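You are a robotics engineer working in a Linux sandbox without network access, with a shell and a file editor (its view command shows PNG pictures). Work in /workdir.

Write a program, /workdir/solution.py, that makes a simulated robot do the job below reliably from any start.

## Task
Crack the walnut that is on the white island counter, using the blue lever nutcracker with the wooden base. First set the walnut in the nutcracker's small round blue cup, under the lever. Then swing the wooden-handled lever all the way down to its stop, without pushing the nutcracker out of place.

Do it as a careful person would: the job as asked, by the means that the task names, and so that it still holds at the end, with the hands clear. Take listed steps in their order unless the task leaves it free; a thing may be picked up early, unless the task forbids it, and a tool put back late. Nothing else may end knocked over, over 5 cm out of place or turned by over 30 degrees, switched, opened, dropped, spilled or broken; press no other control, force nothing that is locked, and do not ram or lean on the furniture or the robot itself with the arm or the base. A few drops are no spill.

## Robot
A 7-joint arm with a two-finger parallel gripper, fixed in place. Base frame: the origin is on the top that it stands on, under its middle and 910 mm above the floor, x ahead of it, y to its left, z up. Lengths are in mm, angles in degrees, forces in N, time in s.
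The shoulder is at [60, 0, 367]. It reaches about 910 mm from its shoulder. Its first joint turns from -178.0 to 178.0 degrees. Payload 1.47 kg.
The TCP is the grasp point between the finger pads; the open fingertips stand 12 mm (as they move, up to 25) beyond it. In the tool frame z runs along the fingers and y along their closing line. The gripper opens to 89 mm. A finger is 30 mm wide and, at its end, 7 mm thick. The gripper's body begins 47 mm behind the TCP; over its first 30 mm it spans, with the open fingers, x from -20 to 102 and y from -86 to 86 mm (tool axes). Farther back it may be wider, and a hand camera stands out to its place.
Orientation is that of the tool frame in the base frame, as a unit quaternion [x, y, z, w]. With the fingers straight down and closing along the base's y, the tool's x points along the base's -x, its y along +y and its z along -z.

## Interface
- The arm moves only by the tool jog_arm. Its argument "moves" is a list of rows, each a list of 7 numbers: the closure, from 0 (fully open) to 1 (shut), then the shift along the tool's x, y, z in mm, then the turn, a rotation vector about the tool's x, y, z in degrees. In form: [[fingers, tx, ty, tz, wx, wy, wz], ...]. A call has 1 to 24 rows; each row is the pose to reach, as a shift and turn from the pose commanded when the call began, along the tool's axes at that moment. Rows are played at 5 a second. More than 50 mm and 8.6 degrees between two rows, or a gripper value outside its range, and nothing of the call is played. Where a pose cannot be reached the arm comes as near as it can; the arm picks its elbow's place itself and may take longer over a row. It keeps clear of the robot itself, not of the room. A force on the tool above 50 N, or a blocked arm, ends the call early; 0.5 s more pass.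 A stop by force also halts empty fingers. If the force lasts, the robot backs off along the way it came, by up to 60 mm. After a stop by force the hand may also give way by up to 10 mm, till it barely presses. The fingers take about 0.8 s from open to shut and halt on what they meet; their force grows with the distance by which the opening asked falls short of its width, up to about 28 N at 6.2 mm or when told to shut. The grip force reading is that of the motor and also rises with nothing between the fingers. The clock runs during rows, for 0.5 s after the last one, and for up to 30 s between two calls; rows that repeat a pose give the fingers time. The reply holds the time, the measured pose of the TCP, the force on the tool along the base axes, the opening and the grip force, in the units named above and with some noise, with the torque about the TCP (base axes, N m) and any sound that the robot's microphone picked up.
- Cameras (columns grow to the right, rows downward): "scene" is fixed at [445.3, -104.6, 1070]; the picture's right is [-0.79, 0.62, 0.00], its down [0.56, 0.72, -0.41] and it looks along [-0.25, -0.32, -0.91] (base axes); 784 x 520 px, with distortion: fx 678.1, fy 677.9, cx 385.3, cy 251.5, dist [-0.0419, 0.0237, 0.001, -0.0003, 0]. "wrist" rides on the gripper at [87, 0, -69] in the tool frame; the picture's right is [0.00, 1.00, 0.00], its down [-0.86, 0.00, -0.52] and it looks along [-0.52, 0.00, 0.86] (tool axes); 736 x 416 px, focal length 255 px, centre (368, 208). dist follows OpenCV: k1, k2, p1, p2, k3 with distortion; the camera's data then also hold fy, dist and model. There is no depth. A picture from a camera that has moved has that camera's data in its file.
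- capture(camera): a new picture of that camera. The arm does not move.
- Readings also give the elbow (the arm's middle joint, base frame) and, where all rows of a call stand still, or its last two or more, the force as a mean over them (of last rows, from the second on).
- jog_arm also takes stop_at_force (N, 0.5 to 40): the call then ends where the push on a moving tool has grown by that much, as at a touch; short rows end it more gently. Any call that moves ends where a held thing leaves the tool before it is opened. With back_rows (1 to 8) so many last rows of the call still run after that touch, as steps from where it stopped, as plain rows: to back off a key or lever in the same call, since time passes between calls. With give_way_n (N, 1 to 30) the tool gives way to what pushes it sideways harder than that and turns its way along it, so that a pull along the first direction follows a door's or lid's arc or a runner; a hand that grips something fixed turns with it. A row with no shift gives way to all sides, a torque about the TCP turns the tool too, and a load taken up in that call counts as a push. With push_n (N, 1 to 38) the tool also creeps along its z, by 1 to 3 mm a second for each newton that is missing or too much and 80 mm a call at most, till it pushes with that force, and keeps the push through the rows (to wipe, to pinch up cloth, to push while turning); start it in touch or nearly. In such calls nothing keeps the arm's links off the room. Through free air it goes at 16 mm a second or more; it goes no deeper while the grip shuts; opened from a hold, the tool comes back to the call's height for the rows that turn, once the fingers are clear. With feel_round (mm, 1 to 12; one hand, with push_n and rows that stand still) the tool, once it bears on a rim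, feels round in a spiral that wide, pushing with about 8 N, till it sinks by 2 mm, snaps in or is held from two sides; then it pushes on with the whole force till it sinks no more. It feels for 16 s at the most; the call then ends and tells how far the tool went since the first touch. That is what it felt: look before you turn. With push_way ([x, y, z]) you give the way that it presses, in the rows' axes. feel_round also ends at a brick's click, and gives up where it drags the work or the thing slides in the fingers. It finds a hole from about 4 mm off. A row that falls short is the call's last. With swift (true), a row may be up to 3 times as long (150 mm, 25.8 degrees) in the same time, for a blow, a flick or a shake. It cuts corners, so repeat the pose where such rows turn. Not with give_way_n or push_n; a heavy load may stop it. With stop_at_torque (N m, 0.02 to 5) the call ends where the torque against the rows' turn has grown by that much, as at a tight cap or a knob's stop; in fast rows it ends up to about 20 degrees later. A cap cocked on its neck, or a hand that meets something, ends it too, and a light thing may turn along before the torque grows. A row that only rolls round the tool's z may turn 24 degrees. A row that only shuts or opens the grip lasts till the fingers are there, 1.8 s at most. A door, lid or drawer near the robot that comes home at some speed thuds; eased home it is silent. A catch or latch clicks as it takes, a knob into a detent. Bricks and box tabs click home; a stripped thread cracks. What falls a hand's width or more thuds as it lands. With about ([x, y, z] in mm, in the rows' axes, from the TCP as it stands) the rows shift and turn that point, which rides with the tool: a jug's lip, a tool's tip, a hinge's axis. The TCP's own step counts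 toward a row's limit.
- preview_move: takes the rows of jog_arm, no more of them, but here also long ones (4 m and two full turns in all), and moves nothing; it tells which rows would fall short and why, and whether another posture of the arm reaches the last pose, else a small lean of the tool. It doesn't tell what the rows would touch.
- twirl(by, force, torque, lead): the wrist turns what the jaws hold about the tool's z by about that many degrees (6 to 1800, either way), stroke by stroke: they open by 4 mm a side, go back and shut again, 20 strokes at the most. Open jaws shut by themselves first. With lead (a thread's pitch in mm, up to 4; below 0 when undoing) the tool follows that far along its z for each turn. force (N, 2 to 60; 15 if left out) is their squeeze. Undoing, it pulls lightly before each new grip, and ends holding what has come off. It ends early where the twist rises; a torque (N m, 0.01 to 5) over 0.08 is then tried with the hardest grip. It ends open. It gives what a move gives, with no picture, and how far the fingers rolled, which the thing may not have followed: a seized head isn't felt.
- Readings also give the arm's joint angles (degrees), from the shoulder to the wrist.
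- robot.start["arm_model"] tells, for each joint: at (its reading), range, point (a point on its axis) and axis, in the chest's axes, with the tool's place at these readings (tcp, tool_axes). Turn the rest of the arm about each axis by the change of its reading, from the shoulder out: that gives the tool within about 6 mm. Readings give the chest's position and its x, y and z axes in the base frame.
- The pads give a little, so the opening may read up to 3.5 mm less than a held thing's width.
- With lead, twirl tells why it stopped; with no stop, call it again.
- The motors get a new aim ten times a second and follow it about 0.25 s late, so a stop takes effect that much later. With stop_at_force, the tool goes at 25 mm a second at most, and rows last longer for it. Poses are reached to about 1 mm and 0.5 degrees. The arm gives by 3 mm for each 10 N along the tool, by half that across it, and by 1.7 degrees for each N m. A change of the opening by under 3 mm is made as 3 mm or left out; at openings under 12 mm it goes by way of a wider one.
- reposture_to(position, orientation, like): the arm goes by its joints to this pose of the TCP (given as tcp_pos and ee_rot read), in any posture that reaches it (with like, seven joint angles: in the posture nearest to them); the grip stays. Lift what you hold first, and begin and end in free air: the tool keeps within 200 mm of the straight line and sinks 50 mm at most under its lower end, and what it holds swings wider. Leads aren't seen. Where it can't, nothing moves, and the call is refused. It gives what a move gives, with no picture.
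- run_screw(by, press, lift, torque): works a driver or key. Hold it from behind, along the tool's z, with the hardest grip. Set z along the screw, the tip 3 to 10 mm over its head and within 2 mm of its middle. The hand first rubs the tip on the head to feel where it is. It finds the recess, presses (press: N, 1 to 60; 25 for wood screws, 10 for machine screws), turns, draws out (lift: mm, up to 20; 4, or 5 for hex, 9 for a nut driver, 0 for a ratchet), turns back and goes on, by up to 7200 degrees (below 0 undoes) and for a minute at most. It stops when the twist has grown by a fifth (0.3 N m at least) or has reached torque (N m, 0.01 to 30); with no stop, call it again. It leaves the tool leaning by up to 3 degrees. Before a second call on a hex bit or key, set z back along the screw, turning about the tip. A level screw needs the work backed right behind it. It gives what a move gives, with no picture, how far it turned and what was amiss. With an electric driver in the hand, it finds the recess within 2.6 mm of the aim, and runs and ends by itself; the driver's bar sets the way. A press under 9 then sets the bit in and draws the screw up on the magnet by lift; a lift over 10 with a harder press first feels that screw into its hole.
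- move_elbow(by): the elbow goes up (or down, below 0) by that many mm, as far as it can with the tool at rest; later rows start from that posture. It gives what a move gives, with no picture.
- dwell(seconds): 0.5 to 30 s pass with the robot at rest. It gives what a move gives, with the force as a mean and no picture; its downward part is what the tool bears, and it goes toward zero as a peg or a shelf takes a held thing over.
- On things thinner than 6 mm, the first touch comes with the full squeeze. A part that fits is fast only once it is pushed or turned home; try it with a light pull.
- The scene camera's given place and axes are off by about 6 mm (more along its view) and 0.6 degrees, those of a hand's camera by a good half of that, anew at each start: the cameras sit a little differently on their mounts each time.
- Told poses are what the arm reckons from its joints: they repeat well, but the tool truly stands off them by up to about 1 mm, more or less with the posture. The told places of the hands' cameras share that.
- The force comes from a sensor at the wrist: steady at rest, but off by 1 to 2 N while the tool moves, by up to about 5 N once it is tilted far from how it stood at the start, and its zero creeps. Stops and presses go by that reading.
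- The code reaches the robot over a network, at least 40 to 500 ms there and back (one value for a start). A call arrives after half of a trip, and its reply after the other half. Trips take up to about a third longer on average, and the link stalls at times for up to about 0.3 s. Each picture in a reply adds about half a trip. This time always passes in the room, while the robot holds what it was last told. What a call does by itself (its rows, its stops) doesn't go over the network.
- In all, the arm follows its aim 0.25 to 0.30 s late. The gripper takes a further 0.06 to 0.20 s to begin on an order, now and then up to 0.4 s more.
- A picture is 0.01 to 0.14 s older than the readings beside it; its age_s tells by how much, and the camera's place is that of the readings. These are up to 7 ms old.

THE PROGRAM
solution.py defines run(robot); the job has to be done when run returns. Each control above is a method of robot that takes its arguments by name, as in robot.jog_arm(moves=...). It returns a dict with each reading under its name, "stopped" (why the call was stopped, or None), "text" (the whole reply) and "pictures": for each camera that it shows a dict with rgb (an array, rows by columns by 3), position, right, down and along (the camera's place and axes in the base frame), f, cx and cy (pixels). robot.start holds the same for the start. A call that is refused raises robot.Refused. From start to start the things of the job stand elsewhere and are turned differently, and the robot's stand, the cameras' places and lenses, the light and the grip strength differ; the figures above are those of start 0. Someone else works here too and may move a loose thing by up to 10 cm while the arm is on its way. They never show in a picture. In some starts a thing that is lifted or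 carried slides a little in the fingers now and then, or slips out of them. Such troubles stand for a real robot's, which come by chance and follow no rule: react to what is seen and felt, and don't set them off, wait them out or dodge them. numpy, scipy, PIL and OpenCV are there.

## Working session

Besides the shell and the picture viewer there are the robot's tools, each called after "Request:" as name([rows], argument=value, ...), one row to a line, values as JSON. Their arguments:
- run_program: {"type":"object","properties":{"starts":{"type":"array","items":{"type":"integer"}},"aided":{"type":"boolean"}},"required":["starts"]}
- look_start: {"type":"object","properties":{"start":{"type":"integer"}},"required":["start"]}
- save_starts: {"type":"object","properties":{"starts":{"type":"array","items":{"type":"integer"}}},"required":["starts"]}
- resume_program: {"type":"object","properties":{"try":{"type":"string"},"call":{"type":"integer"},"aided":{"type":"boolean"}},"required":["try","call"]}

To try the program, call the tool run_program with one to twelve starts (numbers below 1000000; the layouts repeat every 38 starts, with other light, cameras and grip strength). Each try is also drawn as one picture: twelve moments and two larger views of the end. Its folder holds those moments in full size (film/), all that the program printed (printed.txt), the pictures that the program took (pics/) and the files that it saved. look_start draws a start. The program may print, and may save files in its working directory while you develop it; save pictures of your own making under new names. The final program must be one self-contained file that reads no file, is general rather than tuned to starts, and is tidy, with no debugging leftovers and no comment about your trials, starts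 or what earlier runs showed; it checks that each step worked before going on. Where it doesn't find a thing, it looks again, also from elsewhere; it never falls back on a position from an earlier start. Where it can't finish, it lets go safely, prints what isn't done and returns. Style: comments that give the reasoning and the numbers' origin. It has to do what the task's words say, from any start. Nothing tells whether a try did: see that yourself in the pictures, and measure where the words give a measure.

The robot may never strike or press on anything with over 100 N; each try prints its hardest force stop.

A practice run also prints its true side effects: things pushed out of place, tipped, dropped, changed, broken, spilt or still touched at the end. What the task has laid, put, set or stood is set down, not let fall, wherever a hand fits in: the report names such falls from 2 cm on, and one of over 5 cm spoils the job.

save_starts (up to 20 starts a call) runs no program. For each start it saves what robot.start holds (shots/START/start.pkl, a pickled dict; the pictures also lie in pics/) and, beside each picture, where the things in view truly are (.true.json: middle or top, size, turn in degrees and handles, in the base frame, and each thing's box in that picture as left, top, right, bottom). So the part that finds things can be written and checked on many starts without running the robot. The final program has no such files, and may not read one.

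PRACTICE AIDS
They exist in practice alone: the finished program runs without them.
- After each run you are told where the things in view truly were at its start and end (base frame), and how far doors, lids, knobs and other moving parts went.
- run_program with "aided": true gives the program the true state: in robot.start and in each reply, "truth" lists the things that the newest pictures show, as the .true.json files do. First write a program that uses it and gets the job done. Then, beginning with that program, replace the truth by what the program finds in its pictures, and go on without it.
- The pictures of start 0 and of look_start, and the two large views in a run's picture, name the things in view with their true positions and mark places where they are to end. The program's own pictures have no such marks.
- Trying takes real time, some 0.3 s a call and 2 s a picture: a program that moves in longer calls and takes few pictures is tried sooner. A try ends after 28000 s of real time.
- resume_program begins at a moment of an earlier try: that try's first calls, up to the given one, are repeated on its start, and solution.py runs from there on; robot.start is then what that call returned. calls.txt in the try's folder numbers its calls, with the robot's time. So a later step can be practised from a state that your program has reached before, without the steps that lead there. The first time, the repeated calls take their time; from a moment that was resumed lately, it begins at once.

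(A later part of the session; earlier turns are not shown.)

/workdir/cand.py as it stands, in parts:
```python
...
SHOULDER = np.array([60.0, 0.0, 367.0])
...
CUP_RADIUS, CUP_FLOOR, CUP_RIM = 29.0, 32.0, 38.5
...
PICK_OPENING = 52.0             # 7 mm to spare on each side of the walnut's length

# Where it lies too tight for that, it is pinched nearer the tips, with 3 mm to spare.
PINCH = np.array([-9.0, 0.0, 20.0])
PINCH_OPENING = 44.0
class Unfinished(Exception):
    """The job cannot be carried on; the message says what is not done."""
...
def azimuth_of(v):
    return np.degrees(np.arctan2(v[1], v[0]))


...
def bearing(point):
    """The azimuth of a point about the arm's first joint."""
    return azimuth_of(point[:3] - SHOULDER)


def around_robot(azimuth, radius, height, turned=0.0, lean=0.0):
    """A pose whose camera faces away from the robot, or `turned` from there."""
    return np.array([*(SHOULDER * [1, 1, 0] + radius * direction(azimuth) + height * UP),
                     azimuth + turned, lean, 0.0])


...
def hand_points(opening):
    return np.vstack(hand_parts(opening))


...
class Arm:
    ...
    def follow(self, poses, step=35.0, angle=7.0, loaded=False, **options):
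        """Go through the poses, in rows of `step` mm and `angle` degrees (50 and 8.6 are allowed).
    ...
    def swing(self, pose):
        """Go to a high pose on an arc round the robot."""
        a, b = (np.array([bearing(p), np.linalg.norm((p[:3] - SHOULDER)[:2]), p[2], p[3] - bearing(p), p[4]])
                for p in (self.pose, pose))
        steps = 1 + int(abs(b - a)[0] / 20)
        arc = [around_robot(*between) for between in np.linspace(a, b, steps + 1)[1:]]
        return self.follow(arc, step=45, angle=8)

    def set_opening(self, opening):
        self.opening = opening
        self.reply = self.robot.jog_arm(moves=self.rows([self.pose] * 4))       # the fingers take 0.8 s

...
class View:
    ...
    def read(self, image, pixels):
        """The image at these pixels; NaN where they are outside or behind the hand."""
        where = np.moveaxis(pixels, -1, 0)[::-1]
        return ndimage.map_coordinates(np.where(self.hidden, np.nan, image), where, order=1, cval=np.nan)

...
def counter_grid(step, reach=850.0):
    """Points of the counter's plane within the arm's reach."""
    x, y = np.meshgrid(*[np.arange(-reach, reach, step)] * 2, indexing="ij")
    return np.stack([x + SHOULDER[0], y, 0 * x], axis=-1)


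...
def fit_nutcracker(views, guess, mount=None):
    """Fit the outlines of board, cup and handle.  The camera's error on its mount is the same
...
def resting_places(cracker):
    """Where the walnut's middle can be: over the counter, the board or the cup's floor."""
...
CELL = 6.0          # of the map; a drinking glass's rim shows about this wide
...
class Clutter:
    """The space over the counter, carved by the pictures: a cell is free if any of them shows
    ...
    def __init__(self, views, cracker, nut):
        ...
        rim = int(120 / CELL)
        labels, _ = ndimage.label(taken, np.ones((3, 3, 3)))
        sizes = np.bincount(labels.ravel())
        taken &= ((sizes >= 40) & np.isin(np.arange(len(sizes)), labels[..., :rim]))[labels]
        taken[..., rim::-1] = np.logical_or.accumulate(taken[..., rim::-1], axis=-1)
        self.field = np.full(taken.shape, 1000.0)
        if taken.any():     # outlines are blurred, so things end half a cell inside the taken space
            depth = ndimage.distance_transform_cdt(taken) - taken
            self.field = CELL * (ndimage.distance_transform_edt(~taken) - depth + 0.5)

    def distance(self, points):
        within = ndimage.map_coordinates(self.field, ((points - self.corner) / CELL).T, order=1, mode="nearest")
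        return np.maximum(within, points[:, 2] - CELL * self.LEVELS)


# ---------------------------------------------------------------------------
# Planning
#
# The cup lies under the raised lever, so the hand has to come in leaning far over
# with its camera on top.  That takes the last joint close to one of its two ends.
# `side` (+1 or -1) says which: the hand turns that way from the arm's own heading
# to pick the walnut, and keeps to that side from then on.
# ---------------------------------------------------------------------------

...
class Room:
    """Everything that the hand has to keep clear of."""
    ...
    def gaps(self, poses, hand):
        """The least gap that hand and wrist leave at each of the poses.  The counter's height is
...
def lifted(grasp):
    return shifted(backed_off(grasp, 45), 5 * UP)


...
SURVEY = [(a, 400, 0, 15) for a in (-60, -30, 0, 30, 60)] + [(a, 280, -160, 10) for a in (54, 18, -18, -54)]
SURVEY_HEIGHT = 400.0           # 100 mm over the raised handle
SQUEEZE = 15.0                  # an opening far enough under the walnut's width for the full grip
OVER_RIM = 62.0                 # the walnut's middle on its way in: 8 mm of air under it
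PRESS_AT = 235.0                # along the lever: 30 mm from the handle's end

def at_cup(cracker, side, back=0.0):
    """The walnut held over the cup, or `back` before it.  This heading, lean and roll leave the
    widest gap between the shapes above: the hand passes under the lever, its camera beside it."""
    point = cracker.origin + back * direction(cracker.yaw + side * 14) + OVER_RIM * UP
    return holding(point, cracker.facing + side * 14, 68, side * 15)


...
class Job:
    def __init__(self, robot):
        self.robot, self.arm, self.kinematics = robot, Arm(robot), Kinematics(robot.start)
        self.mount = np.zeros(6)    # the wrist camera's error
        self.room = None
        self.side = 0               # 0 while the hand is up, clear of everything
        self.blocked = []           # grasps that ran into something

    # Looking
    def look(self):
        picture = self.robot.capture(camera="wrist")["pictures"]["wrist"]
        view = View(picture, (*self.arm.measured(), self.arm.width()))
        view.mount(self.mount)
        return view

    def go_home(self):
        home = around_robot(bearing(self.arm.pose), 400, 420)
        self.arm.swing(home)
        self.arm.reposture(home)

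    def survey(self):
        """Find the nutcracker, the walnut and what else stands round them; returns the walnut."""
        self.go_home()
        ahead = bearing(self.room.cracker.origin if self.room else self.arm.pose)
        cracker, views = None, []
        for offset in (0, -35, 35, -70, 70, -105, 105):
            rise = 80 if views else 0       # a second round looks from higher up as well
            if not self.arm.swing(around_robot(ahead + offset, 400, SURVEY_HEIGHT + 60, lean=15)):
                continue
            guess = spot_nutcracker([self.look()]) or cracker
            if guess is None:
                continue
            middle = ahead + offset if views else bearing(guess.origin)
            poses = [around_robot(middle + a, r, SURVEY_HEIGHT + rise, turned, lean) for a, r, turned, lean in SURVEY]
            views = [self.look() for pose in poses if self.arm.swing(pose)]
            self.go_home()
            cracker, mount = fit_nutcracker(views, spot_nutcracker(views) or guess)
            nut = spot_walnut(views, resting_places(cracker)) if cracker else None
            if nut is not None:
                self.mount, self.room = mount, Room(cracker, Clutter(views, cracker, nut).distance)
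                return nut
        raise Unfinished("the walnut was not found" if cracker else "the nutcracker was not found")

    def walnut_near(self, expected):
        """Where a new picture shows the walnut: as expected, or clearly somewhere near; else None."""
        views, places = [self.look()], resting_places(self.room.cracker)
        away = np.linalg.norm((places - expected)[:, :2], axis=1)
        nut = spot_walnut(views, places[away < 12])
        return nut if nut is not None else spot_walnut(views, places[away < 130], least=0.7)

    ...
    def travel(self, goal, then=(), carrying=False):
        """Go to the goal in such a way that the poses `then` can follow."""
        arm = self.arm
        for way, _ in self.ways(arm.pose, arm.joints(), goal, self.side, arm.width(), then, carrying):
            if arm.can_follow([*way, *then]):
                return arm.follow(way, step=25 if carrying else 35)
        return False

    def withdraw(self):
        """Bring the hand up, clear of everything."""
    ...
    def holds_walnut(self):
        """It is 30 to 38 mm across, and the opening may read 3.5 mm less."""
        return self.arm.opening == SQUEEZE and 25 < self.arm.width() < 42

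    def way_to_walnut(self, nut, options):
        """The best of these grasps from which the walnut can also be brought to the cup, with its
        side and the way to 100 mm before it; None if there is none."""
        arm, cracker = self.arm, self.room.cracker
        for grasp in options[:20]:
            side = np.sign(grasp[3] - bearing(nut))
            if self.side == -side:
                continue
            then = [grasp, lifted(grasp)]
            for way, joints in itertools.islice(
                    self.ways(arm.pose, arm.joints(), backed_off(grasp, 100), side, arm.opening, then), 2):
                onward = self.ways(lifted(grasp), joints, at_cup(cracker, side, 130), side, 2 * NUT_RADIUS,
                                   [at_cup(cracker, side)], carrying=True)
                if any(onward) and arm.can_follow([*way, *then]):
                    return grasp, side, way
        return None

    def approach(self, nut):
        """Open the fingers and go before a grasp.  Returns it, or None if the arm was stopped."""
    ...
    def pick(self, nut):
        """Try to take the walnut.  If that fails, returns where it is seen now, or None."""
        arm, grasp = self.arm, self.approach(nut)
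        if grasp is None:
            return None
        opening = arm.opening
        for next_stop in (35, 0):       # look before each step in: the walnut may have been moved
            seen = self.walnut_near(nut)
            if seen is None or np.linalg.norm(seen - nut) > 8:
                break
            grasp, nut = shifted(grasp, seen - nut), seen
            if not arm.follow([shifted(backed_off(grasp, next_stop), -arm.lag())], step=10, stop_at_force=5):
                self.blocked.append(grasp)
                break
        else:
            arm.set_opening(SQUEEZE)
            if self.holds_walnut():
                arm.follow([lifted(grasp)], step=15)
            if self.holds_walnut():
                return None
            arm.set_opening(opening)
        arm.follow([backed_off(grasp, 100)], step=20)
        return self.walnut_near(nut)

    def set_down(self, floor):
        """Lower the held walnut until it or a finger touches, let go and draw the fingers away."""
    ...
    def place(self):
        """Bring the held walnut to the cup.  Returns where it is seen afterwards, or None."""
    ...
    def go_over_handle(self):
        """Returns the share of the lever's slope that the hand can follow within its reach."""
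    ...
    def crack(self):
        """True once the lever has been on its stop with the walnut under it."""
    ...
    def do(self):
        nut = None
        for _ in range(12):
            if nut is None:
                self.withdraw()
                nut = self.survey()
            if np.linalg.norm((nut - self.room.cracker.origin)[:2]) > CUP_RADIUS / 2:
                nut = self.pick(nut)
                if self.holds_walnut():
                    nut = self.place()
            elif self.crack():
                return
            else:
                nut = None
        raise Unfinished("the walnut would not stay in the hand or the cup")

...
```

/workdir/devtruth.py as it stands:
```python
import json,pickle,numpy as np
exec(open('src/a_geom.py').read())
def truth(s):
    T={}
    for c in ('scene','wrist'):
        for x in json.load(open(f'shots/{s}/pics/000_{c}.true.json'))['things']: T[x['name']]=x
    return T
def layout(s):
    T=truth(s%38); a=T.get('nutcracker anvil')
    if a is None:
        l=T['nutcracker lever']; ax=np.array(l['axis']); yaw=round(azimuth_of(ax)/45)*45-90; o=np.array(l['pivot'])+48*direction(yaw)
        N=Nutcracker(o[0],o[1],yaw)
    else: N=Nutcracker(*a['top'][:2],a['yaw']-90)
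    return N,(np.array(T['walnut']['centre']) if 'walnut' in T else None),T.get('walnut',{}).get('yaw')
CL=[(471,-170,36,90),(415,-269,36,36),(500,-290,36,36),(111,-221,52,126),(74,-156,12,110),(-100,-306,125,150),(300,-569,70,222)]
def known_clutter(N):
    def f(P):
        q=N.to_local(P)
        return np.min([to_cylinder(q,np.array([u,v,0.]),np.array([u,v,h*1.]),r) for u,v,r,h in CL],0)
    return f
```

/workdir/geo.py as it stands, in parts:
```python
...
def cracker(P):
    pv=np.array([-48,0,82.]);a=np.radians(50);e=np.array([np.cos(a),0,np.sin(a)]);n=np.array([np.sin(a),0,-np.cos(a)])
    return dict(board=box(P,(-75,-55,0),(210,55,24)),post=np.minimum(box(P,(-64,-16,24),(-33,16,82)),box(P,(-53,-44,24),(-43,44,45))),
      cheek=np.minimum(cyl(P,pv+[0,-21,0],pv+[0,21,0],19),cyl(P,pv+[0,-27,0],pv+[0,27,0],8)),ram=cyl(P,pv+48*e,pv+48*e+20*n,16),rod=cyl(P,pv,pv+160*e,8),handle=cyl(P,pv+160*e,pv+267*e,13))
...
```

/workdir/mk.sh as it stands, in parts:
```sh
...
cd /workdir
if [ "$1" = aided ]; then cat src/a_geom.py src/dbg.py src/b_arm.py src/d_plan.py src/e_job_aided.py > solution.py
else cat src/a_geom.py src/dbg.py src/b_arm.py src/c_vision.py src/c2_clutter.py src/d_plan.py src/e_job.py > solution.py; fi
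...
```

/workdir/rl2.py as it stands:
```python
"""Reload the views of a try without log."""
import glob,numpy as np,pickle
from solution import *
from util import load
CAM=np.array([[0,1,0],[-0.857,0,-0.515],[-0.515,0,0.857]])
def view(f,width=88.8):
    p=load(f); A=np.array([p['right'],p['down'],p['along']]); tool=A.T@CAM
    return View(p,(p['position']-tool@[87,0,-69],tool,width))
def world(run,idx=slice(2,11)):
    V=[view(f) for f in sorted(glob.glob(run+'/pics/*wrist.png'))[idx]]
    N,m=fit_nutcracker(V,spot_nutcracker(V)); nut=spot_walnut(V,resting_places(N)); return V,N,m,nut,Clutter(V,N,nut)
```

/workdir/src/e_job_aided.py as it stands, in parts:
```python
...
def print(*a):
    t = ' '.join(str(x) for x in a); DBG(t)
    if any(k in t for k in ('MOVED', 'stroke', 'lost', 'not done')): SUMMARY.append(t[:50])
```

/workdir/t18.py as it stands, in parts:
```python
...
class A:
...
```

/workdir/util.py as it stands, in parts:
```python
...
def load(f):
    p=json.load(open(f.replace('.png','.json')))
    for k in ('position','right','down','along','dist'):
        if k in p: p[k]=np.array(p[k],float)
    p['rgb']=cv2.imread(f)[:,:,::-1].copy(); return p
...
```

View /tmp/m.png

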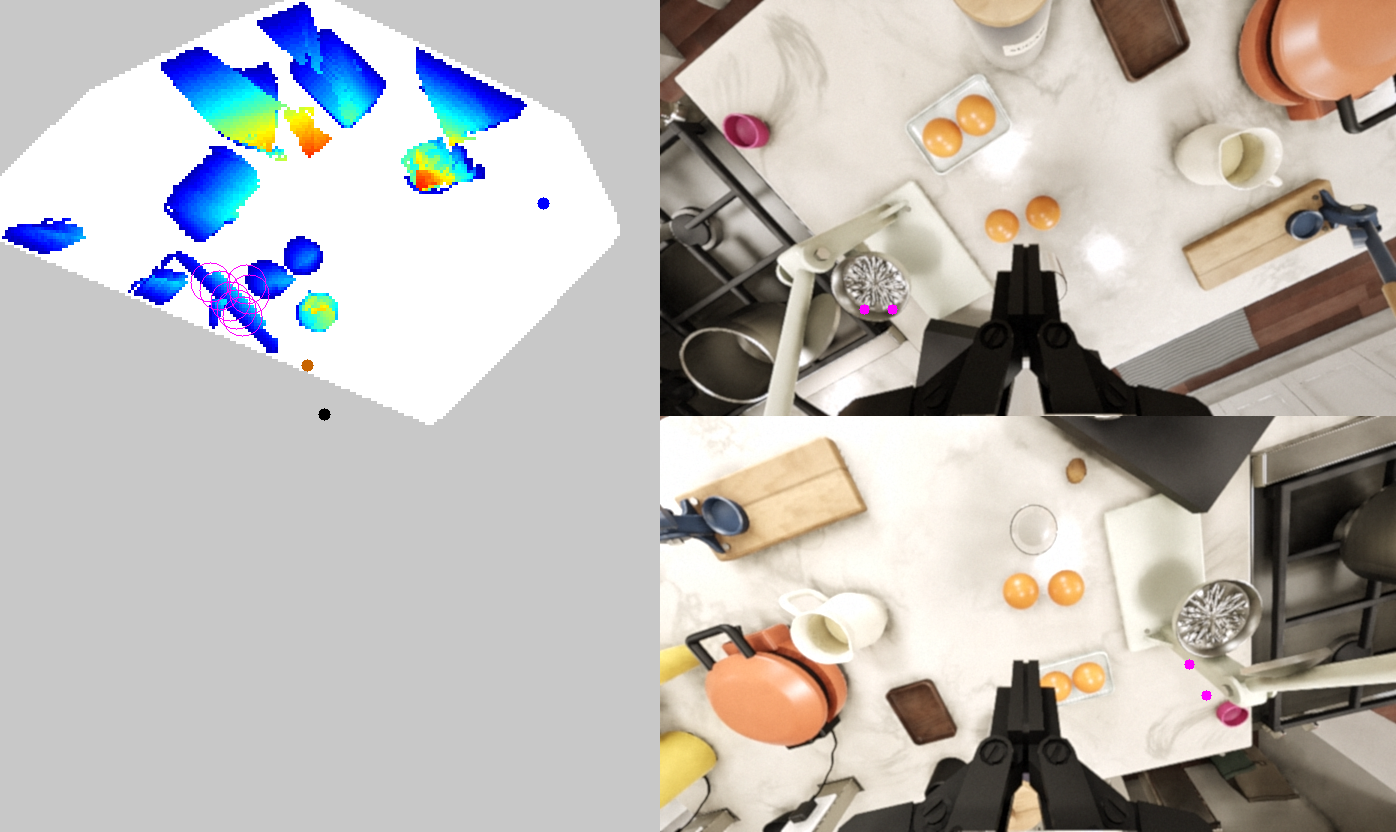

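```bash
cd /workdir && export OMP_NUM_THREADS=1 && python3 - <<'EOF'
s=open('cand.py').read()
def rep(a,b):
    global s
    assert s.count(a)==1,(s.count(a),a)
    s=s.replace(a,b)
rep('''            self.field = CELL * (ndimage.distance_transform_edt(~taken) - depth + 0.5)

    def distance(self, points):
        within = ndimage.map_coordinates(self.field, ((points - self.corner) / CELL).T, order=1, mode="nearest")
        return np.maximum(within, points[:, 2] - CELL * self.LEVELS)
''','''            self.field = CELL * (ndimage.distance_transform_edt(~taken) - depth + 0.5)

        # More than 15 degrees beside the outermost picture, a tall thing is seen against the room
        # instead of the counter and goes unmapped.  The arm keeps out of there at any height.
        looked, spokes = [bearing(view.position) for view in views], np.moveaxis(grid - SHOULDER, -1, 0)
        beside = (azimuth_of(spokes) < min(looked) - 15) | (azimuth_of(spokes) > max(looked) + 15)
        off_the_stand = np.hypot(*spokes[:2]) > 200
        self.to_unmapped = CELL * ndimage.distance_transform_edt(~(top & beside & off_the_stand))

    def distance(self, points):
        cells = ((points - self.corner) / CELL).T
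        mapped = ndimage.map_coordinates(self.field, cells, order=1, mode="nearest")
        unmapped = ndimage.map_coordinates(self.to_unmapped, cells[:2], order=1, mode="nearest")
        return np.minimum(np.maximum(mapped, points[:, 2] - CELL * self.LEVELS), unmapped)
''')
rep('''        for offset in (0, -35, 35, -70, 70, -105, 105):
            rise = 80 if views else 0       # a second round looks from higher up as well
            if not self.arm.swing(around_robot(ahead + offset, 400, SURVEY_HEIGHT + 60, lean=15)):
''','''        for offset, rise in SURVEY_ROUNDS:
            if not self.arm.swing(around_robot(ahead + offset, 400, SURVEY_HEIGHT + max(rise, 60), lean=15)):
''')
rep('''SURVEY_HEIGHT = 400.0           # 100 mm over the raised handle
''','''SURVEY_HEIGHT = 400.0           # 100 mm over the raised handle
# Rounds, till all is found: a turn about the robot, and a rise that clears tall kitchen things out there.
SURVEY_ROUNDS = [(0, 0), (-15, 80), (50, 200), (-50, 200), (100, 200), (-100, 200)]
''')
rep('''        self.blocked = []           # grasps that ran into something
''','''        self.blocked = []           # grasps that ran into something, or from which the walnut was not seen
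''')
rep('''            if seen is None or np.linalg.norm(seen - nut) > 8:
                break
''','''            if seen is None:
                self.blocked.append(grasp)
                break
            if np.linalg.norm(seen - nut) > 8:
                break
''')
rep('''            if np.linalg.norm((nut - self.room.cracker.origin)[:2]) > CUP_RADIUS / 2:
                nut = self.pick(nut)
                if self.holds_walnut():
                    nut = self.place()
            elif self.crack():
                return
            else:
                nut = None
''','''            if not self.in_cup(nut):
                nut = self.pick(nut)
                if self.holds_walnut():
                    nut = self.place()
            if self.in_cup(nut):
                if self.crack():
                    return
                nut = None
''')
rep('''    def way_to_walnut(self, nut, options):
''','''    def in_cup(self, nut):
        return nut is not None and np.linalg.norm((nut - self.room.cracker.origin)[:2]) < CUP_RADIUS / 2

    def way_to_walnut(self, nut, options):
''')
open('solution.py','w').write(s)
EOF
cp solution.py cand.py; awk 'length>120' solution.py
cat > t41.py <<'EOF'
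import sys,glob,pickle,numpy as np
from t18 import *
from rl2 import world
runs=sorted(glob.glob('runs/029_*')+glob.glob('runs/032_*')+glob.glob('runs/036_*'))[int(sys.argv[1])::2]
for r in runs:
    V,N,m,nut,C=world(r,slice(3,12) if False else slice(2,11)); R=Room(N,C.distance); C.field=C.field.astype(np.float32)
    pickle.dump((N.place,C,nut),open('/tmp/w%s.pkl'%r.split('start')[1],'wb'))
    g=counter_grid(CELL)[C.to_unmapped==0]; b=azimuth_of((g-SHOULDER).T)
    j=Job.__new__(Job); j.arm=A(bearing(N.origin)-54); j.kinematics=K; j.side=0; j.blocked=[]; j.room=R; j.arm.room=R
    try:
        gr=j.approach(nut); res='%d %d/%d gap %d'%(j.arm.opening,gr[3]-bearing(nut),gr[4],R.gaps([gr],hand_points(52))[0]); j.arm.follow([gr,lifted(gr)]); j.arm.opening=34
        res+=' %s'%j.travel(at_cup(N,j.side,130),[at_cup(N,j.side)],True); j.arm.follow([at_cup(N,j.side),at_cup(N,j.side,130)]); res+=' f%.2f'%j.go_over_handle(); j.withdraw()
    except Unfinished as e: res='FAIL '+str(e)
    print(r[5:],nut[:2].round(),'unmapped +%d from %d, -%d'%((b>0).sum(),b[b>0].min(),(b<0).sum()),res,flush=True)
EOF
(timeout 575 python3 t41.py 0 > /tmp/a.txt 2>&1 &); timeout 570 python3 t41.py 1; sleep 5; cat /tmp/a.txt
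```

```text
029_start77 [ 211. -307.] unmapped +5603 from 29, -0 52 80/55 gap 22 True f0.60
029_start79 [  92. -195.] unmapped +5654 from 29, -0 52 110/55 gap 22 True f0.60
029_start81 [ 247. -213.] unmapped +5740 from 28, -0 52 80/55 gap 22 True f0.60
029_start83 [ 163. -278.] unmapped +5829 from 27, -0 52 80/55 gap 22 True f0.60
029_start85 [ 239. -292.] unmapped +4434 from 28, -0 52 80/55 gap 22 True f0.45
029_start87 [228. -69.] unmapped +5614 from 29, -0 52 115/55 gap 20 True f0.60
032_start89 [ 337. -170.] unmapped +5437 from 28, -0 52 80/55 gap 22 True f0.45
032_start91 [ 236. -376.] unmapped +5744 from 29, -0 52 80/55 gap 22 True f0.60
032_start93 [ 258. -126.] unmapped +5723 from 29, -0 52 85/55 gap 22 True f0.60
032_start95 [ 313. -182.] unmapped +4410 from 29, -0 52 80/55 gap 22 True f0.45
032_start97 [  46. -194.] unmapped +1148 from 0, -2486 52 125/55 gap 22 True f0.30
032_start99 [ 283. -115.] unmapped +4631 from 28, -0 52 80/55 gap 22 True f0.45
036_start101 [158. -60.] unmapped +4536 from 28, -0 52 165/65 gap 14 True f0.45
036_start103 [ 203. -367.] unmapped +5559 from 28, -0 52 80/55 gap 22 True f0.45
036_start105 [ 202. -246.] unmapped +4612 from 28, -0 52 80/55 gap 22 True f0.45
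036_start107 [ 285. -148.] unmapped +5719 from 28, -0 52 80/55 gap 22 True f0.60
036_start109 [164. -24.] unmapped +5784 from 28, -0 52 150/60 gap 11 True f0.60
036_start111 [ 180. -192.] unmapped +5153 from 28, -0 52 90/55 gap 22 True f0.45
029_start76 [ 141. -198.] unmapped +5331 from 29, -0 52 95/55 gap 22 True f0.60
029_start78 [ 121. -211.] unmapped +5048 from 29, -0 52 90/55 gap 22 True f0.60
029_start80 [  77. -159.] unmapped +2363 from 0, -2442 52 140/55 gap 22 True f0.45
029_start82 [ 154. -278.] unmapped +4450 from 29, -0 52 80/55 gap 22 True f0.45
029_start84 [ 141. -299.] unmapped +5797 from 28, -0 52 80/55 gap 22 True f0.60
029_start86 [176.  -4.] unmapped +5680 from 28, -0 44 110/65 gap 2 True f0.60
032_start88 [168. -10.] unmapped +5824 from 28, -0 52 125/65 gap 3 True f0.60
032_start90 [  86. -159.] unmapped +2287 from 0, -2452 52 135/55 gap 21 True f0.45
032_start92 [160. -20.] unmapped +5738 from 29, -0 52 145/60 gap 9 True f0.60
032_start94 [ 188. -111.] unmapped +5703 from 28, -0 52 -130/55 gap 22 True f0.60
032_start96 [166. -42.] unmapped +4462 from 29, -0 52 150/65 gap 10 True f0.45
032_start98 [  26. -188.] unmapped +2284 from 0, -2412 52 -120/55 gap 22 True f0.45
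036_start100 [  88. -191.] unmapped +5358 from 28, -0 52 115/55 gap 22 True f0.60
036_start102 [ 234. -111.] unmapped +5353 from 28, -0 52 115/55 gap 22 True f0.60
036_start104 [ 104. -242.] unmapped +5698 from 28, -0 52 80/55 gap 22 True f0.60
036_start106 [ 304. -118.] unmapped +5565 from 28, -0 52 80/55 gap 22 True f0.45
```

```bash
cd /workdir && export OMP_NUM_THREADS=1 && python3 - <<'EOF'
import glob,numpy as np
from solution import *
from util import load
from rl2 import view
for r in sorted(glob.glob('runs/029_*')+glob.glob('runs/032_*')+glob.glob('runs/036_*')):
    F=sorted(glob.glob(r+'/pics/*wrist.png'))[:13]
    P=[load(f)['position'] for f in F]; b=[round(bearing(np.array(p))) for p in P]
    if b[0]<-95 or abs(b[2]+105)>4: print(r,[(x,round(p[2])) for x,p in zip(b,P)])
print(sorted(round(bearing(np.array(load(f'shots/{s}/pics/000_wrist.png')['position']))) for s in range(38)))
EOF
```

```text
runs/029_start80 [(-136, 527), (-129, 548), (-153, 488), (-123, 488), (-93, 489), (-63, 488), (-33, 488), (-45, 483), (-82, 482), (-118, 482), (-154, 482), (-99, 197), (-93, 159)]
runs/032_start90 [(-129, 540), (-119, 549), (-153, 488), (-122, 488), (-92, 488), (-62, 488), (-33, 488), (-45, 482), (-81, 482), (-117, 482), (-153, 482), (-97, 196), (-90, 160)]
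runs/032_start97 [(-87, 540), (-76, 548), (-153, 488), (-123, 488), (-93, 488), (-63, 489), (-33, 488), (-46, 482), (-82, 482), (-118, 482), (-154, 482), (-112, 197), (-103, 159)]
runs/032_start98 [(-143, 548), (-136, 549), (-152, 488), (-122, 488), (-92, 488), (-62, 488), (-32, 488), (-45, 482), (-81, 482), (-117, 482), (-153, 483), (-81, 197), (-90, 160)]
runs/036_start110 [(-107, 568), (-97, 548), (-105, 489), (-75, 489), (-45, 488), (-15, 488), (15, 488), (2, 482), (-34, 482), (-70, 483), (-106, 482), (-108, 197), (-100, 159)]
[-140, -106, -99, -97, -96, -96, -89, -87, -85, -83, -83, -82, -81, -77, -77, -75, -71, -68, -63, -62, -57, -53, -51, -50, -49, -48, -47, -47, -43, -39, -39, -36, -32, -32, -29, -27, -7, -6]
```

```bash
cd /workdir && python3 - <<'EOF'
from devtruth import *
for s in (4,14,21,22,18): N,w,_=layout(s); print(s,N.place.round(),w.round())
EOF
cat /tmp/a.txt | tail -2; pgrep -af t41
```

```text
4 [  30. -600.   90.] [  77. -159.   15.]
14 [  30. -600.   90.] [  86. -158.   15.]
21 [  30. -650.   90.] [  46. -193.   15.]
22 [  30. -600.   90.] [  27. -187.   15.]
18 [ 445. -403. -225.] [ 187. -110.   15.]
036_start108 [  93. -169.] unmapped +4514 from 29, -0 52 125/55 gap 21 True f0.45
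036_start110 [  63. -193.] unmapped +5395 from 29, -0 52 120/55 gap 22 True f0.60
```

```bash
cd /workdir && export OMP_NUM_THREADS=1 && python3 - <<'EOF'
s=open('cand.py').read()
def rep(a,b):
    global s
    assert s.count(a)==1,(s.count(a),a)
    s=s.replace(a,b)
rep('''# Where it lies too tight for that, it is pinched nearer the tips, with 3 mm to spare.
''','''# Where it lies too tight for that, it is first drawn into the open by a pinch: nearer
# the tips, and with only 3 mm to spare.
''')
rep('''            if self.holds_walnut():
                return None
            arm.set_opening(opening)
''','''            if self.holds_walnut() and opening == PICK_OPENING:
                return None
            if self.holds_walnut():     # a pinch is too weak a hold for the way to the cup
                self.set_down(0)
                return self.walnut_near(nut + (lifted(grasp) - grasp)[:3])
            arm.set_opening(opening)
''')
rep('''        """Try to take the walnut.  If that fails, returns where it is seen now, or None."""''','''        """Try to take the walnut.  If the hand ends empty, returns where it is seen now, or None."""''')
open('cand.py','w').write(s)
EOF
cat cand.py wrap_tail.txt > solution.py; cat runs/029_start87/calls.txt | tail -8 | tr '\n' ';'
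```

```text
33 65.1 s jog_arm;34 65.2 s capture;35 66.7 s jog_arm;36 68.4 s preview_move;37 73.4 s jog_arm;38 76.0 s jog_arm;39 77.4 s reposture_to;40 79.2 s jog_arm;
```

Request:
resume_program(try="038_start101", call=78)

```text
start 101: the program ran to its end; ended at 209 s after 26 calls; force stops 0; side effects: nutcracker lever was not taken as far as it goes; picture: runs/040_start101/film.png
truly, at the start (base frame, mm): walnut middle [159.0, -59.0, 15.0], turned -164.0 degrees; nutcracker anvil top [481.0, -438.0, 32.0], turned -135.0 degrees; nutcracker lever middle [442.0, -399.0, 204.0], turned to -0.0 degrees (shut 0.0, open 55.0)
truly, at the end (base frame, mm): walnut middle [158.0, 34.0, 15.0], turned -165.0 degrees; nutcracker anvil top [481.0, -438.0, 32.0], turned -135.0 degrees; nutcracker lever middle [442.0, -399.0, 204.0], turned to -0.0 degrees (shut 0.0, open 55.0)
truly, parts that move: nutcracker lever turns from 0 (shut) to 55 (open) degrees: -0 at the start, -0 to -0 on the way, -0 at the end; citrus press lever turns from 0 (shut) to 55 (open) degrees: -0 at the start, -0 to -0 on the way, -0 at the end
Not done, the walnut is not cracked: the hand cannot get at the walnut where it lies.
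```

Request:
resume_program(try="029_start87", call=40)

```text
start 87: the program ran to its end; ended at 320 s after 104 calls; force stops 0; side effects: none; picture: runs/041_start87/film.png
truly, at the start (base frame, mm): walnut middle [228.0, -69.0, 15.0], turned -117.0 degrees; nutcracker anvil top [445.0, -403.0, 32.0], turned -135.0 degrees; nutcracker lever middle [406.0, -364.0, 204.0], turned to -0.0 degrees (shut 0.0, open 55.0); canister lid middle [636.0, 212.0, 202.0], turned -45.0 degrees
truly, at the end (base frame, mm): nutcracker anvil top [445.0, -403.0, 32.0], turned -135.0 degrees; nutcracker lever middle [406.0, -364.0, 204.0], turned to -0.0 degrees (shut 0.0, open 55.0); nutcracker middle [398.0, -355.0, 51.0], turned -135.0 degrees; batter jug middle [518.0, -188.0, 63.0], turned -105.0 degrees
truly, parts that move: nutcracker lever turns from 0 (shut) to 55 (open) degrees: -0 at the start, -0 to 55 on the way, -0 at the end; waffle iron lid turns from 0 (shut) to 102 (open) degrees: -0 at the start, -0 to -0 on the way, -0 at the end; waffle iron switch turns from 0 (shut) to 44 (open) degrees: -0 at the start, -0 to -0 on the way, -0 at the end; citrus press lever turns from 0 (shut) to 55 (open) degrees: -0 at the start, -0 to -0 on the way, -0 at the end; cookie mold drawer slides from 0 (shut) to 316 (open) mm: 0 at the start, 0 to 0 on the way, 0 at the end; napkin drawer slides from 0 (shut) to 316 (open) mm: 0 at the start, 0 to 0 on the way, 0 at the end; ramekin drawer slides from 0 (shut) to 316 (open) mm: 0 at the start, 0 to 0 on the way, 0 at the end
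approach [196.2  -2.1  15. ] 44.0 (array([196., -18.,  30.,  99.,  70., -15.]), array([4.4])) [-105.   55.   38.  130.  -10.   75. -164.]
158.3 stopped in row 13: the force on the tool changed by as much as was asked; the commanded pose now lies on the r [203.2, -61.4, 30.1] [-1.2, -0.8, 1.0]
approach [202.5 -45.8  15. ] 52.0 (array([206., -56.,  28., 107.,  65.,   0.]), array([16.2])) [ -66.   42.    9.  124.   10.   78. -170.]
244.1 stopped in row 9: the force on the tool changed by as much as was asked; the commanded pose now lies on the ro [435.1, -397.5, 61.4] [2.0, 1.5, 0.6]
The walnut is cracked: the lever has been down to its stop.
```

Request:
run_program(starts=[124,126,162,164,134,139])

```text
start 124: the program ran to its end; ended at 257 s after 119 calls; force stops 0; side effects: none; picture: runs/042_start124/film.png
truly, at the start (base frame, mm): walnut middle [175.0, -4.0, 15.0], turned -100.0 degrees; nutcracker anvil top [446.0, -403.0, 32.0], turned -135.0 degrees; nutcracker lever middle [406.0, -364.0, 204.0], turned to -0.0 degrees (shut 0.0, open 55.0)
truly, at the end (base frame, mm): nutcracker anvil top [446.0, -403.0, 32.0], turned -135.0 degrees; nutcracker lever middle [406.0, -364.0, 204.0], turned to -0.0 degrees (shut 0.0, open 55.0); nutcracker middle [398.0, -355.0, 51.0], turned -135.0 degrees; batter jug middle [518.0, -188.0, 63.0], turned -105.0 degrees
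truly, parts that move: nutcracker lever turns from 0 (shut) to 55 (open) degrees: -0 at the start, -0 to 55 on the way, -0 at the end; waffle iron lid turns from 0 (shut) to 102 (open) degrees: -0 at the start, -0 to -0 on the way, -0 at the end; citrus press lever turns from 0 (shut) to 55 (open) degrees: -0 at the start, -0 to -0 on the way, -0 at the end; cookie mold drawer slides from 0 (shut) to 316 (open) mm: 0 at the start, 0 to 0 on the way, 0 at the end; napkin drawer slides from 0 (shut) to 316 (open) mm: 0 at the start, 0 to 0 on the way, 0 at the end; waffle iron switch turns from 0 (shut) to 44 (open) degrees: -0 at the start, -0 to -0 on the way, -0 at the end
approach [175.4  -4.5  15. ] 44.0 (array([179., -16.,  34., 118.,  55., -15.]), array([2.3])) [ -96.   36.   44.  142.  -10.   67. -168.]
approach [116.6 -80.3  15. ] 52.0 (array([ 127.,  -85.,   28., -205.,   65.,    0.]), array([6.1])) [-26.  40.  -5. 127.  -4.  78. 175.]
173.8 stopped in row 7: the force on the tool changed by as much as was asked; the commanded pose now lies on the ro [440.4, -389.4, 64.8] [-0.3, -0.3, -0.4]
The walnut is cracked: the lever has been down to its stop.

start 126: the program ran to its end; ended at 152 s after 78 calls; force stops 0; side effects: none; picture: runs/042_start126/film.png
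truly, at the start (base frame, mm): walnut middle [168.0, -10.0, 15.0], turned -34.0 degrees; nutcracker anvil top [446.0, -403.0, 32.0], turned -135.0 degrees; nutcracker lever middle [406.0, -364.0, 204.0], turned to -0.0 degrees (shut 0.0, open 55.0); nutcracker middle [398.0, -355.0, 51.0], turned -135.0 degrees
truly, at the end (base frame, mm): nutcracker anvil top [446.0, -403.0, 32.0], turned -135.0 degrees; nutcracker lever middle [406.0, -364.0, 204.0], turned to -0.0 degrees (shut 0.0, open 55.0); nutcracker middle [398.0, -355.0, 51.0], turned -135.0 degrees; batter jug middle [518.0, -188.0, 63.0], turned -105.0 degrees
truly, parts that move: nutcracker lever turns from 0 (shut) to 55 (open) degrees: -0 at the start, -0 to 55 on the way, -0 at the end; waffle iron lid turns from 0 (shut) to 102 (open) degrees: -0 at the start, -0 to -0 on the way, -0 at the end; citrus press lever turns from 0 (shut) to 55 (open) degrees: -0 at the start, -0 to -0 on the way, -0 at the end; napkin drawer slides from 0 (shut) to 316 (open) mm: 0 at the start, 0 to 0 on the way, 0 at the end; cookie mold drawer slides from 0 (shut) to 316 (open) mm: 0 at the start, 0 to 0 on the way, 0 at the end; waffle iron switch turns from 0 (shut) to 44 (open) degrees: -0 at the start, -0 to -0 on the way, -0 at the end
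approach [168.6 -10.9  15. ] 52.0 (array([174., -18.,  30., 129.,  55.,   0.]), array([5.6])) [ -66.   29.   25.  140.   -1.   67. -166.]
78.4 stopped in row 10: the force on the tool changed by as much as was asked; the commanded pose now lies on the r [433.0, -398.8, 62.2] [-2.2, 1.0, -0.5]
The walnut is cracked: the lever has been down to its stop.

start 162: the program ran to its end; ended at 198 s after 96 calls; force stops 0; side effects: none; picture: runs/042_start162/film.png
truly, at the start (base frame, mm): walnut middle [175.0, -4.0, 15.0], turned -100.0 degrees; nutcracker anvil top [446.0, -403.0, 32.0], turned -135.0 degrees; nutcracker lever middle [406.0, -364.0, 204.0], turned to -0.0 degrees (shut 0.0, open 55.0)
truly, at the end (base frame, mm): nutcracker anvil top [446.0, -403.0, 32.0], turned -135.0 degrees; nutcracker lever middle [406.0, -364.0, 204.0], turned to -0.0 degrees (shut 0.0, open 55.0); nutcracker middle [398.0, -355.0, 51.0], turned -135.0 degrees; batter jug middle [518.0, -188.0, 63.0], turned -105.0 degrees
truly, parts that move: nutcracker lever turns from 0 (shut) to 55 (open) degrees: -0 at the start, -0 to 55 on the way, -0 at the end; waffle iron lid turns from 0 (shut) to 102 (open) degrees: -0 at the start, -0 to -0 on the way, -0 at the end; citrus press lever turns from 0 (shut) to 55 (open) degrees: -0 at the start, -0 to -0 on the way, -0 at the end; napkin drawer slides from 0 (shut) to 316 (open) mm: 0 at the start, 0 to 0 on the way, 0 at the end; cookie mold drawer slides from 0 (shut) to 316 (open) mm: 0 at the start, 0 to 0 on the way, 0 at the end; waffle iron switch turns from 0 (shut) to 44 (open) degrees: -0 at the start, -0 to -0 on the way, -0 at the end
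approach [175.7  -3.3  15. ] 44.0 (array([183., -11.,  34., 133.,  55.,   0.]), array([1.3])) [ -70.   32.   33.  138.   -6.   69. -161.]
88.6 stopped in row 18: the force on the tool changed by as much as was asked; the commanded pose now lies on the r [209.6, -38.7, 35.0] [0.5, -1.7, 0.0]
approach [202.2 -30.   15. ] 52.0 (array([205., -41.,  28., 103.,  65.,   0.]), array([9.7])) [ -82.   43.   23.  129.    4.   74. -163.]
121.7 stopped in row 10: the force on the tool changed by as much as was asked; the commanded pose now lies on the r [436.1, -397.3, 60.9] [-0.7, 1.0, 0.0]
The walnut is cracked: the lever has been down to its stop.

start 164: the program ran to its end; ended at 177 s after 84 calls; force stops 0; side effects: none; picture: runs/042_start164/film.png
truly, at the start (base frame, mm): walnut middle [168.0, -10.0, 15.0], turned -34.0 degrees; nutcracker anvil top [446.0, -403.0, 32.0], turned -135.0 degrees; nutcracker lever middle [406.0, -364.0, 204.0], turned to -0.0 degrees (shut 0.0, open 55.0); canister lid middle [636.0, 212.0, 202.0], turned -45.0 degrees; batter jug middle [518.0, -188.0, 63.0], turned -105.0 degrees; orange half middle [343.0, 81.0, 18.0], turned -45.0 degrees
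truly, at the end (base frame, mm): nutcracker anvil top [446.0, -403.0, 32.0], turned -135.0 degrees; nutcracker lever middle [406.0, -364.0, 204.0], turned to -0.0 degrees (shut 0.0, open 55.0); nutcracker middle [398.0, -355.0, 51.0], turned -135.0 degrees; batter jug middle [518.0, -188.0, 63.0], turned -105.0 degrees
truly, parts that move: nutcracker lever turns from 0 (shut) to 55 (open) degrees: -0 at the start, -0 to 55 on the way, -0 at the end; citrus press lever turns from 0 (shut) to 55 (open) degrees: -0 at the start, -0 to -0 on the way, -0 at the end; waffle iron lid turns from 0 (shut) to 102 (open) degrees: -0 at the start, -0 to -0 on the way, -0 at the end; napkin drawer slides from 0 (shut) to 316 (open) mm: 0 at the start, 0 to 0 on the way, 0 at the end; cookie mold drawer slides from 0 (shut) to 316 (open) mm: 0 at the start, 0 to 0 on the way, 0 at the end; waffle iron switch turns from 0 (shut) to 44 (open) degrees: -0 at the start, -0 to -0 on the way, -0 at the end
approach [167.2  -9.4  15. ] 52.0 (array([173., -16.,  30., 130.,  55.,   0.]), array([6.1])) [ -67.   30.   26.  140.   -2.   67. -165.]
99.3 stopped in row 10: the force on the tool changed by as much as was asked; the commanded pose now lies on the r [435.3, -399.1, 61.5] [-0.7, -2.8, -2.6]
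The walnut is cracked: the lever has been down to its stop.

start 134: the program ran to its end; ended at 156 s after 78 calls; force stops 0; side effects: none; picture: runs/042_start134/film.png
truly, at the start (base frame, mm): walnut middle [165.0, -42.0, 15.0], turned 93.0 degrees; nutcracker anvil top [481.0, -438.0, 32.0], turned -135.0 degrees; nutcracker lever middle [442.0, -399.0, 204.0], turned to -0.0 degrees (shut 0.0, open 55.0)
truly, at the end (base frame, mm): nutcracker anvil top [481.0, -438.0, 32.0], turned -135.0 degrees; nutcracker lever middle [442.0, -399.0, 204.0], turned to -0.0 degrees (shut 0.0, open 55.0); nutcracker middle [433.0, -391.0, 51.0], turned -135.0 degrees; batter jug middle [554.0, -224.0, 63.0], turned -105.0 degrees
truly, parts that move: nutcracker lever turns from 0 (shut) to 55 (open) degrees: -0 at the start, -0 to 55 on the way, -0 at the end; citrus press lever turns from 0 (shut) to 55 (open) degrees: -0 at the start, -0 to -0 on the way, -0 at the end; cookie mold drawer slides from 0 (shut) to 316 (open) mm: 0 at the start, 0 to 0 on the way, 0 at the end; napkin drawer slides from 0 (shut) to 316 (open) mm: 0 at the start, 0 to 0 on the way, 0 at the end; waffle iron switch turns from 0 (shut) to 44 (open) degrees: -0 at the start, -0 to -0 on the way, -0 at the end; waffle iron lid turns from 0 (shut) to 102 (open) degrees: -0 at the start, -0 to -0 on the way, -0 at the end
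approach [164.5 -42.1  15. ] 52.0 (array([171., -51.,  28., 128.,  65.,   0.]), array([11.2])) [ -81.   49.   34.  124.  -15.   82. -156.]
78.9 stopped in row 9: the force on the tool changed by as much as was asked; the commanded pose now lies on the ro [471.7, -433.8, 61.3] [2.6, -0.8, 1.7]
The walnut is cracked: the lever has been down to its stop.

start 139: the program ran to its end; ended at 235 s after 116 calls; force stops 0; side effects: none; picture: runs/042_start139/film.png
truly, at the start (base frame, mm): walnut middle [159.0, -59.0, 15.0], turned -164.0 degrees; nutcracker anvil top [481.0, -438.0, 32.0], turned -135.0 degrees; nutcracker lever middle [442.0, -399.0, 204.0], turned to -0.0 degrees (shut 0.0, open 55.0)
truly, at the end (base frame, mm): nutcracker anvil top [481.0, -438.0, 32.0], turned -135.0 degrees; nutcracker lever middle [442.0, -399.0, 204.0], turned to -0.0 degrees (shut 0.0, open 55.0); nutcracker middle [433.0, -391.0, 51.0], turned -135.0 degrees; batter jug middle [554.0, -224.0, 63.0], turned -105.0 degrees
truly, parts that move: nutcracker lever turns from 0 (shut) to 55 (open) degrees: -0 at the start, -0 to 55 on the way, -0 at the end; citrus press lever turns from 0 (shut) to 55 (open) degrees: -0 at the start, -0 to -0 on the way, -0 at the end; cookie mold drawer slides from 0 (shut) to 316 (open) mm: 0 at the start, 0 to 0 on the way, 0 at the end; napkin drawer slides from 0 (shut) to 316 (open) mm: 0 at the start, 0 to 0 on the way, 0 at the end; waffle iron lid turns from 0 (shut) to 102 (open) degrees: -0 at the start, -0 to -0 on the way, -0 at the end; waffle iron switch turns from 0 (shut) to 44 (open) degrees: -0 at the start, -0 to -0 on the way, -0 at the end
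approach [160.5 -59.4  15. ] 52.0 (array([168., -67.,  28., 134.,  65.,   0.]), array([15.1])) [ -78.   51.   34.  120.  -18.   85. -158.]
approach [224.2 -51.1  15. ] 52.0 (array([224., -62.,  28.,  88.,  65.,   0.]), array([9.])) [ -98.   44.   28.  130.    6.   71. -158.]
155.6 stopped in row 9: the force on the tool changed by as much as was asked; the commanded pose now lies on the ro [472.8, -434.3, 61.5] [-0.5, 1.6, 1.4]
The walnut is cracked: the lever has been down to its stop.
```

```bash
cd /workdir && python3 - <<'EOF'
s=open('cand.py').read()
def rep(a,b):
    global s
    assert s.count(a)==1,(s.count(a),a)
    s=s.replace(a,b)
a=s.index('    def survey(self):'); b=s.index('    def walnut_near')
s=s[:a]+'''    def glimpse_nutcracker(self):
        """Roughly where it stands, from a single picture."""
        ahead = bearing(self.arm.pose)
        for offset, rise in SEARCH:
            if self.arm.swing(around_robot(ahead + offset, 400, SURVEY_HEIGHT + max(rise, 60), lean=15)):
                guess = spot_nutcracker([self.look()])
                if guess:
                    return guess
        raise Unfinished("the nutcracker was not found")

    def survey(self):
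        """Find the nutcracker, the walnut and what else stands round them; returns the walnut."""
        self.go_home()
        guess, views = self.room.cracker if self.room else self.glimpse_nutcracker(), []
        for offset, rise in SEARCH:
            middle = bearing(guess.origin) + offset
            poses = [around_robot(middle + a, r, SURVEY_HEIGHT + rise, turned, lean) for a, r, turned, lean in SURVEY]
            views += [self.look() for pose in poses if self.arm.swing(pose)]
            self.go_home()
            guess = spot_nutcracker(views) or guess
            cracker, mount = fit_nutcracker(views, guess)
            nut = spot_walnut(views, resting_places(cracker)) if cracker else None
            if nut is not None:
                self.mount, self.room = mount, Room(cracker, Clutter(views, cracker, nut).distance)
                return nut
        raise Unfinished("the walnut was not found" if cracker else "the nutcracker was not found")

'''+s[b:]
rep('''# Rounds, till all is found: a turn about the robot, and a rise that clears tall kitchen things out there.
SURVEY_ROUNDS = [(0, 0), (-15, 80), (50, 200), (-50, 200), (100, 200), (-100, 200)]
''','''# Where to look, until a thing is found: a turn about the robot, and a rise over whatever may stand there.
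SEARCH = [(0, 0), (-15, 80), (50, 200), (-50, 200), (100, 200)]
''')
open('cand.py','w').write(s)
EOF
cat > blind_tail.txt <<'EOF'


_spot_n, _spot_w, _count = spot_nutcracker, spot_walnut, [0, 0]


def spot_nutcracker(views):
    g = _spot_n(views)
    _count[0] += 1
    print("cracker", len(views), round(bearing(views[-1].position)), g and g.place.round())
    return g if _count[0] > 4 else None


def spot_walnut(views, places, least=0.4):
    g = _spot_w(views, places, least)
    _count[1] += 1
    if len(views) > 1:
        print("walnut", len(views), g, "last nine alone", _spot_w(views[-9:], places, least))
    return g if _count[1] > 4 else None
EOF
cat cand.py wrap_tail.txt blind_tail.txt > solution.py; awk 'length>120' cand.py
```

```text
(no output)
```

Request:
run_program(starts=[114,118])

```text
start 114: the program ran to its end; ended at 315 s after 162 calls; force stops 0; side effects: none; picture: runs/043_start114/film.png
truly, at the start (base frame, mm): walnut middle [141.0, -199.0, 15.0], turned -3.0 degrees; nutcracker anvil top [446.0, -403.0, 32.0], turned -135.0 degrees; nutcracker lever middle [406.0, -364.0, 204.0], turned to -0.0 degrees (shut 0.0, open 55.0)
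truly, at the end (base frame, mm): nutcracker anvil top [446.0, -403.0, 32.0], turned -135.0 degrees; nutcracker lever middle [406.0, -364.0, 204.0], turned to -0.0 degrees (shut 0.0, open 55.0); nutcracker middle [398.0, -355.0, 51.0], turned -135.0 degrees; batter jug middle [518.0, -188.0, 63.0], turned -105.0 degrees
truly, parts that move: nutcracker lever turns from 0 (shut) to 55 (open) degrees: -0 at the start, -0 to 55 on the way, -0 at the end; citrus press lever turns from 0 (shut) to 55 (open) degrees: -0 at the start, -0 to -0 on the way, -0 at the end; waffle iron lid turns from 0 (shut) to 102 (open) degrees: -0 at the start, -0 to -0 on the way, -0 at the end; napkin drawer slides from 0 (shut) to 316 (open) mm: 0 at the start, 0 to 0 on the way, 0 at the end; waffle iron switch turns from 0 (shut) to 44 (open) degrees: -0 at the start, -0 to -0 on the way, -0 at the end
cracker 1 -74 [ 452. -406.  136.]
cracker 1 -89 [ 446. -400.  136.]
cracker 1 -23 [ 452. -406.  136.]
cracker 1 -124 [ 446. -406.  128.]
cracker 1 26 [ 446. -406.  136.]
cracker 9 -107 [ 452. -406.  136.]
walnut 9 [ 140.48554536 -198.39864119   15.        ] last nine alone [ 140.48554536 -198.39864119   15.        ]
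70.2 the upper arm leant on something, up to 46 N [343.1, -34.6, 480.4] [0.2, 0.2, 0.2]
70.2 hardest press of base, trunk or arm so far: 45 N [343.1, -34.6, 480.4] [0.2, 0.2, 0.2]
70.2 stopped in row 21: the arm was blocked (upper arm on something outside); the commanded pose is now the measure [343.1, -34.6, 480.4] [0.2, 0.2, 0.2]
72.8 the upper arm leant on something, up to 17 N [264.6, -189.2, 481.3] [-0.8, 0.2, 0.1]
cracker 17 -122 [ 446. -400.  136.]
walnut 17 [ 140.34628054 -198.2854035    15.        ] last nine alone [ 140.24867155 -198.18652696   15.        ]
cracker 26 -56 [ 446. -400.  136.]
walnut 26 [ 140.47503123 -198.20917851   15.        ] last nine alone [ 140.81911311 -197.76474931   15.        ]
cracker 35 -157 [ 446. -400.  136.]
walnut 35 [ 140.28519493 -198.10969237   15.        ] last nine alone [ 139.81580112 -197.90205883   15.        ]
171.6 the wrist leant on something, up to 45 N [-19.4, 386.8, 599.1] [-1.0, 0.1, 0.3]
171.6 stopped in row 6: the arm was blocked (hand on something outside); the commanded pose is now the measured one [-19.4, 386.8, 599.1] [-1.0, 0.1, 0.3]
174.2 the wrist leant on something, up to 22 N [-16.4, 382.4, 597.4] [-0.6, -0.2, 0.5]
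174.2 stopped in row 3: the arm was blocked (hand on something outside); the commanded pose is now the measured one [-16.4, 382.4, 597.4] [-0.6, -0.2, 0.5]
cracker 42 -7 [ 446. -400.  136.]
walnut 42 [ 140.35706766 -198.12523327   15.        ] last nine alone [ 140.60884862 -197.9363859    15.        ]
approach [ 140.4 -198.1   15. ] 52.0 (array([ 133., -202.,   30.,   27.,   55.,    0.]), array([23.])) [-103.   28.  -12.  139.   37.   70. -175.]
239.8 stopped in row 10: the force on the tool changed by as much as was asked; the commanded pose now lies on the r [434.9, -398.1, 61.8] [3.2, -0.6, 0.0]
The walnut is cracked: the lever has been down to its stop.

start 118: the program ran to its end; ended at 24 s after 11 calls; force stops 0; side effects: nutcracker lever was not taken as far as it goes; picture: runs/043_start118/film.png
truly, at the start (base frame, mm): walnut middle [77.0, -159.0, 15.0], turned -134.0 degrees; nutcracker anvil top [30.0, -600.0, 32.0], turned -180.0 degrees; nutcracker lever middle [30.0, -544.0, 204.0], turned to -0.0 degrees (shut 0.0, open 55.0); citrus press lever middle [342.0, 75.0, 339.0], turned to -0.0 degrees (shut 0.0, open 55.0); canister lid middle [600.0, -300.0, 202.0], turned -90.0 degrees; batter jug middle [233.0, -500.0, 63.0], turned -150.0 degrees; orange half middle [300.0, -185.0, 18.0], turned -90.0 degrees; small tumbler middle [200.0, -130.0, 45.0], turned -90.0 degrees
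truly, at the end (base frame, mm): walnut middle [77.0, -159.0, 15.0], turned -134.0 degrees; nutcracker anvil top [30.0, -600.0, 32.0], turned -180.0 degrees; nutcracker lever middle [30.0, -544.0, 204.0], turned to -0.0 degrees (shut 0.0, open 55.0); citrus press lever middle [342.0, 75.0, 339.0], turned to -0.0 degrees (shut 0.0, open 55.0)
truly, parts that move: nutcracker lever turns from 0 (shut) to 55 (open) degrees: -0 at the start, -0 to -0 on the way, -0 at the end; citrus press lever turns from 0 (shut) to 55 (open) degrees: -0 at the start, -0 to -0 on the way, -0 at the end
cracker 1 -55 [  20. -598.   88.]
cracker 1 -70 [  32. -604.   92.]
cracker 1 -5 [  26. -604.   84.]
cracker 1 -105 [  26. -592.   88.]
24.3 the wrist leant on something, up to 18 N [347.4, 276.5, 599.0] [0.0, 0.0, 0.1]
24.3 stopped in row 24: the arm was blocked; the commanded pose is now the measured one [347.4, 276.5, 599.0] [0.0, 0.0, 0.1]
Not done, the walnut is not cracked: the nutcracker was not found.
```

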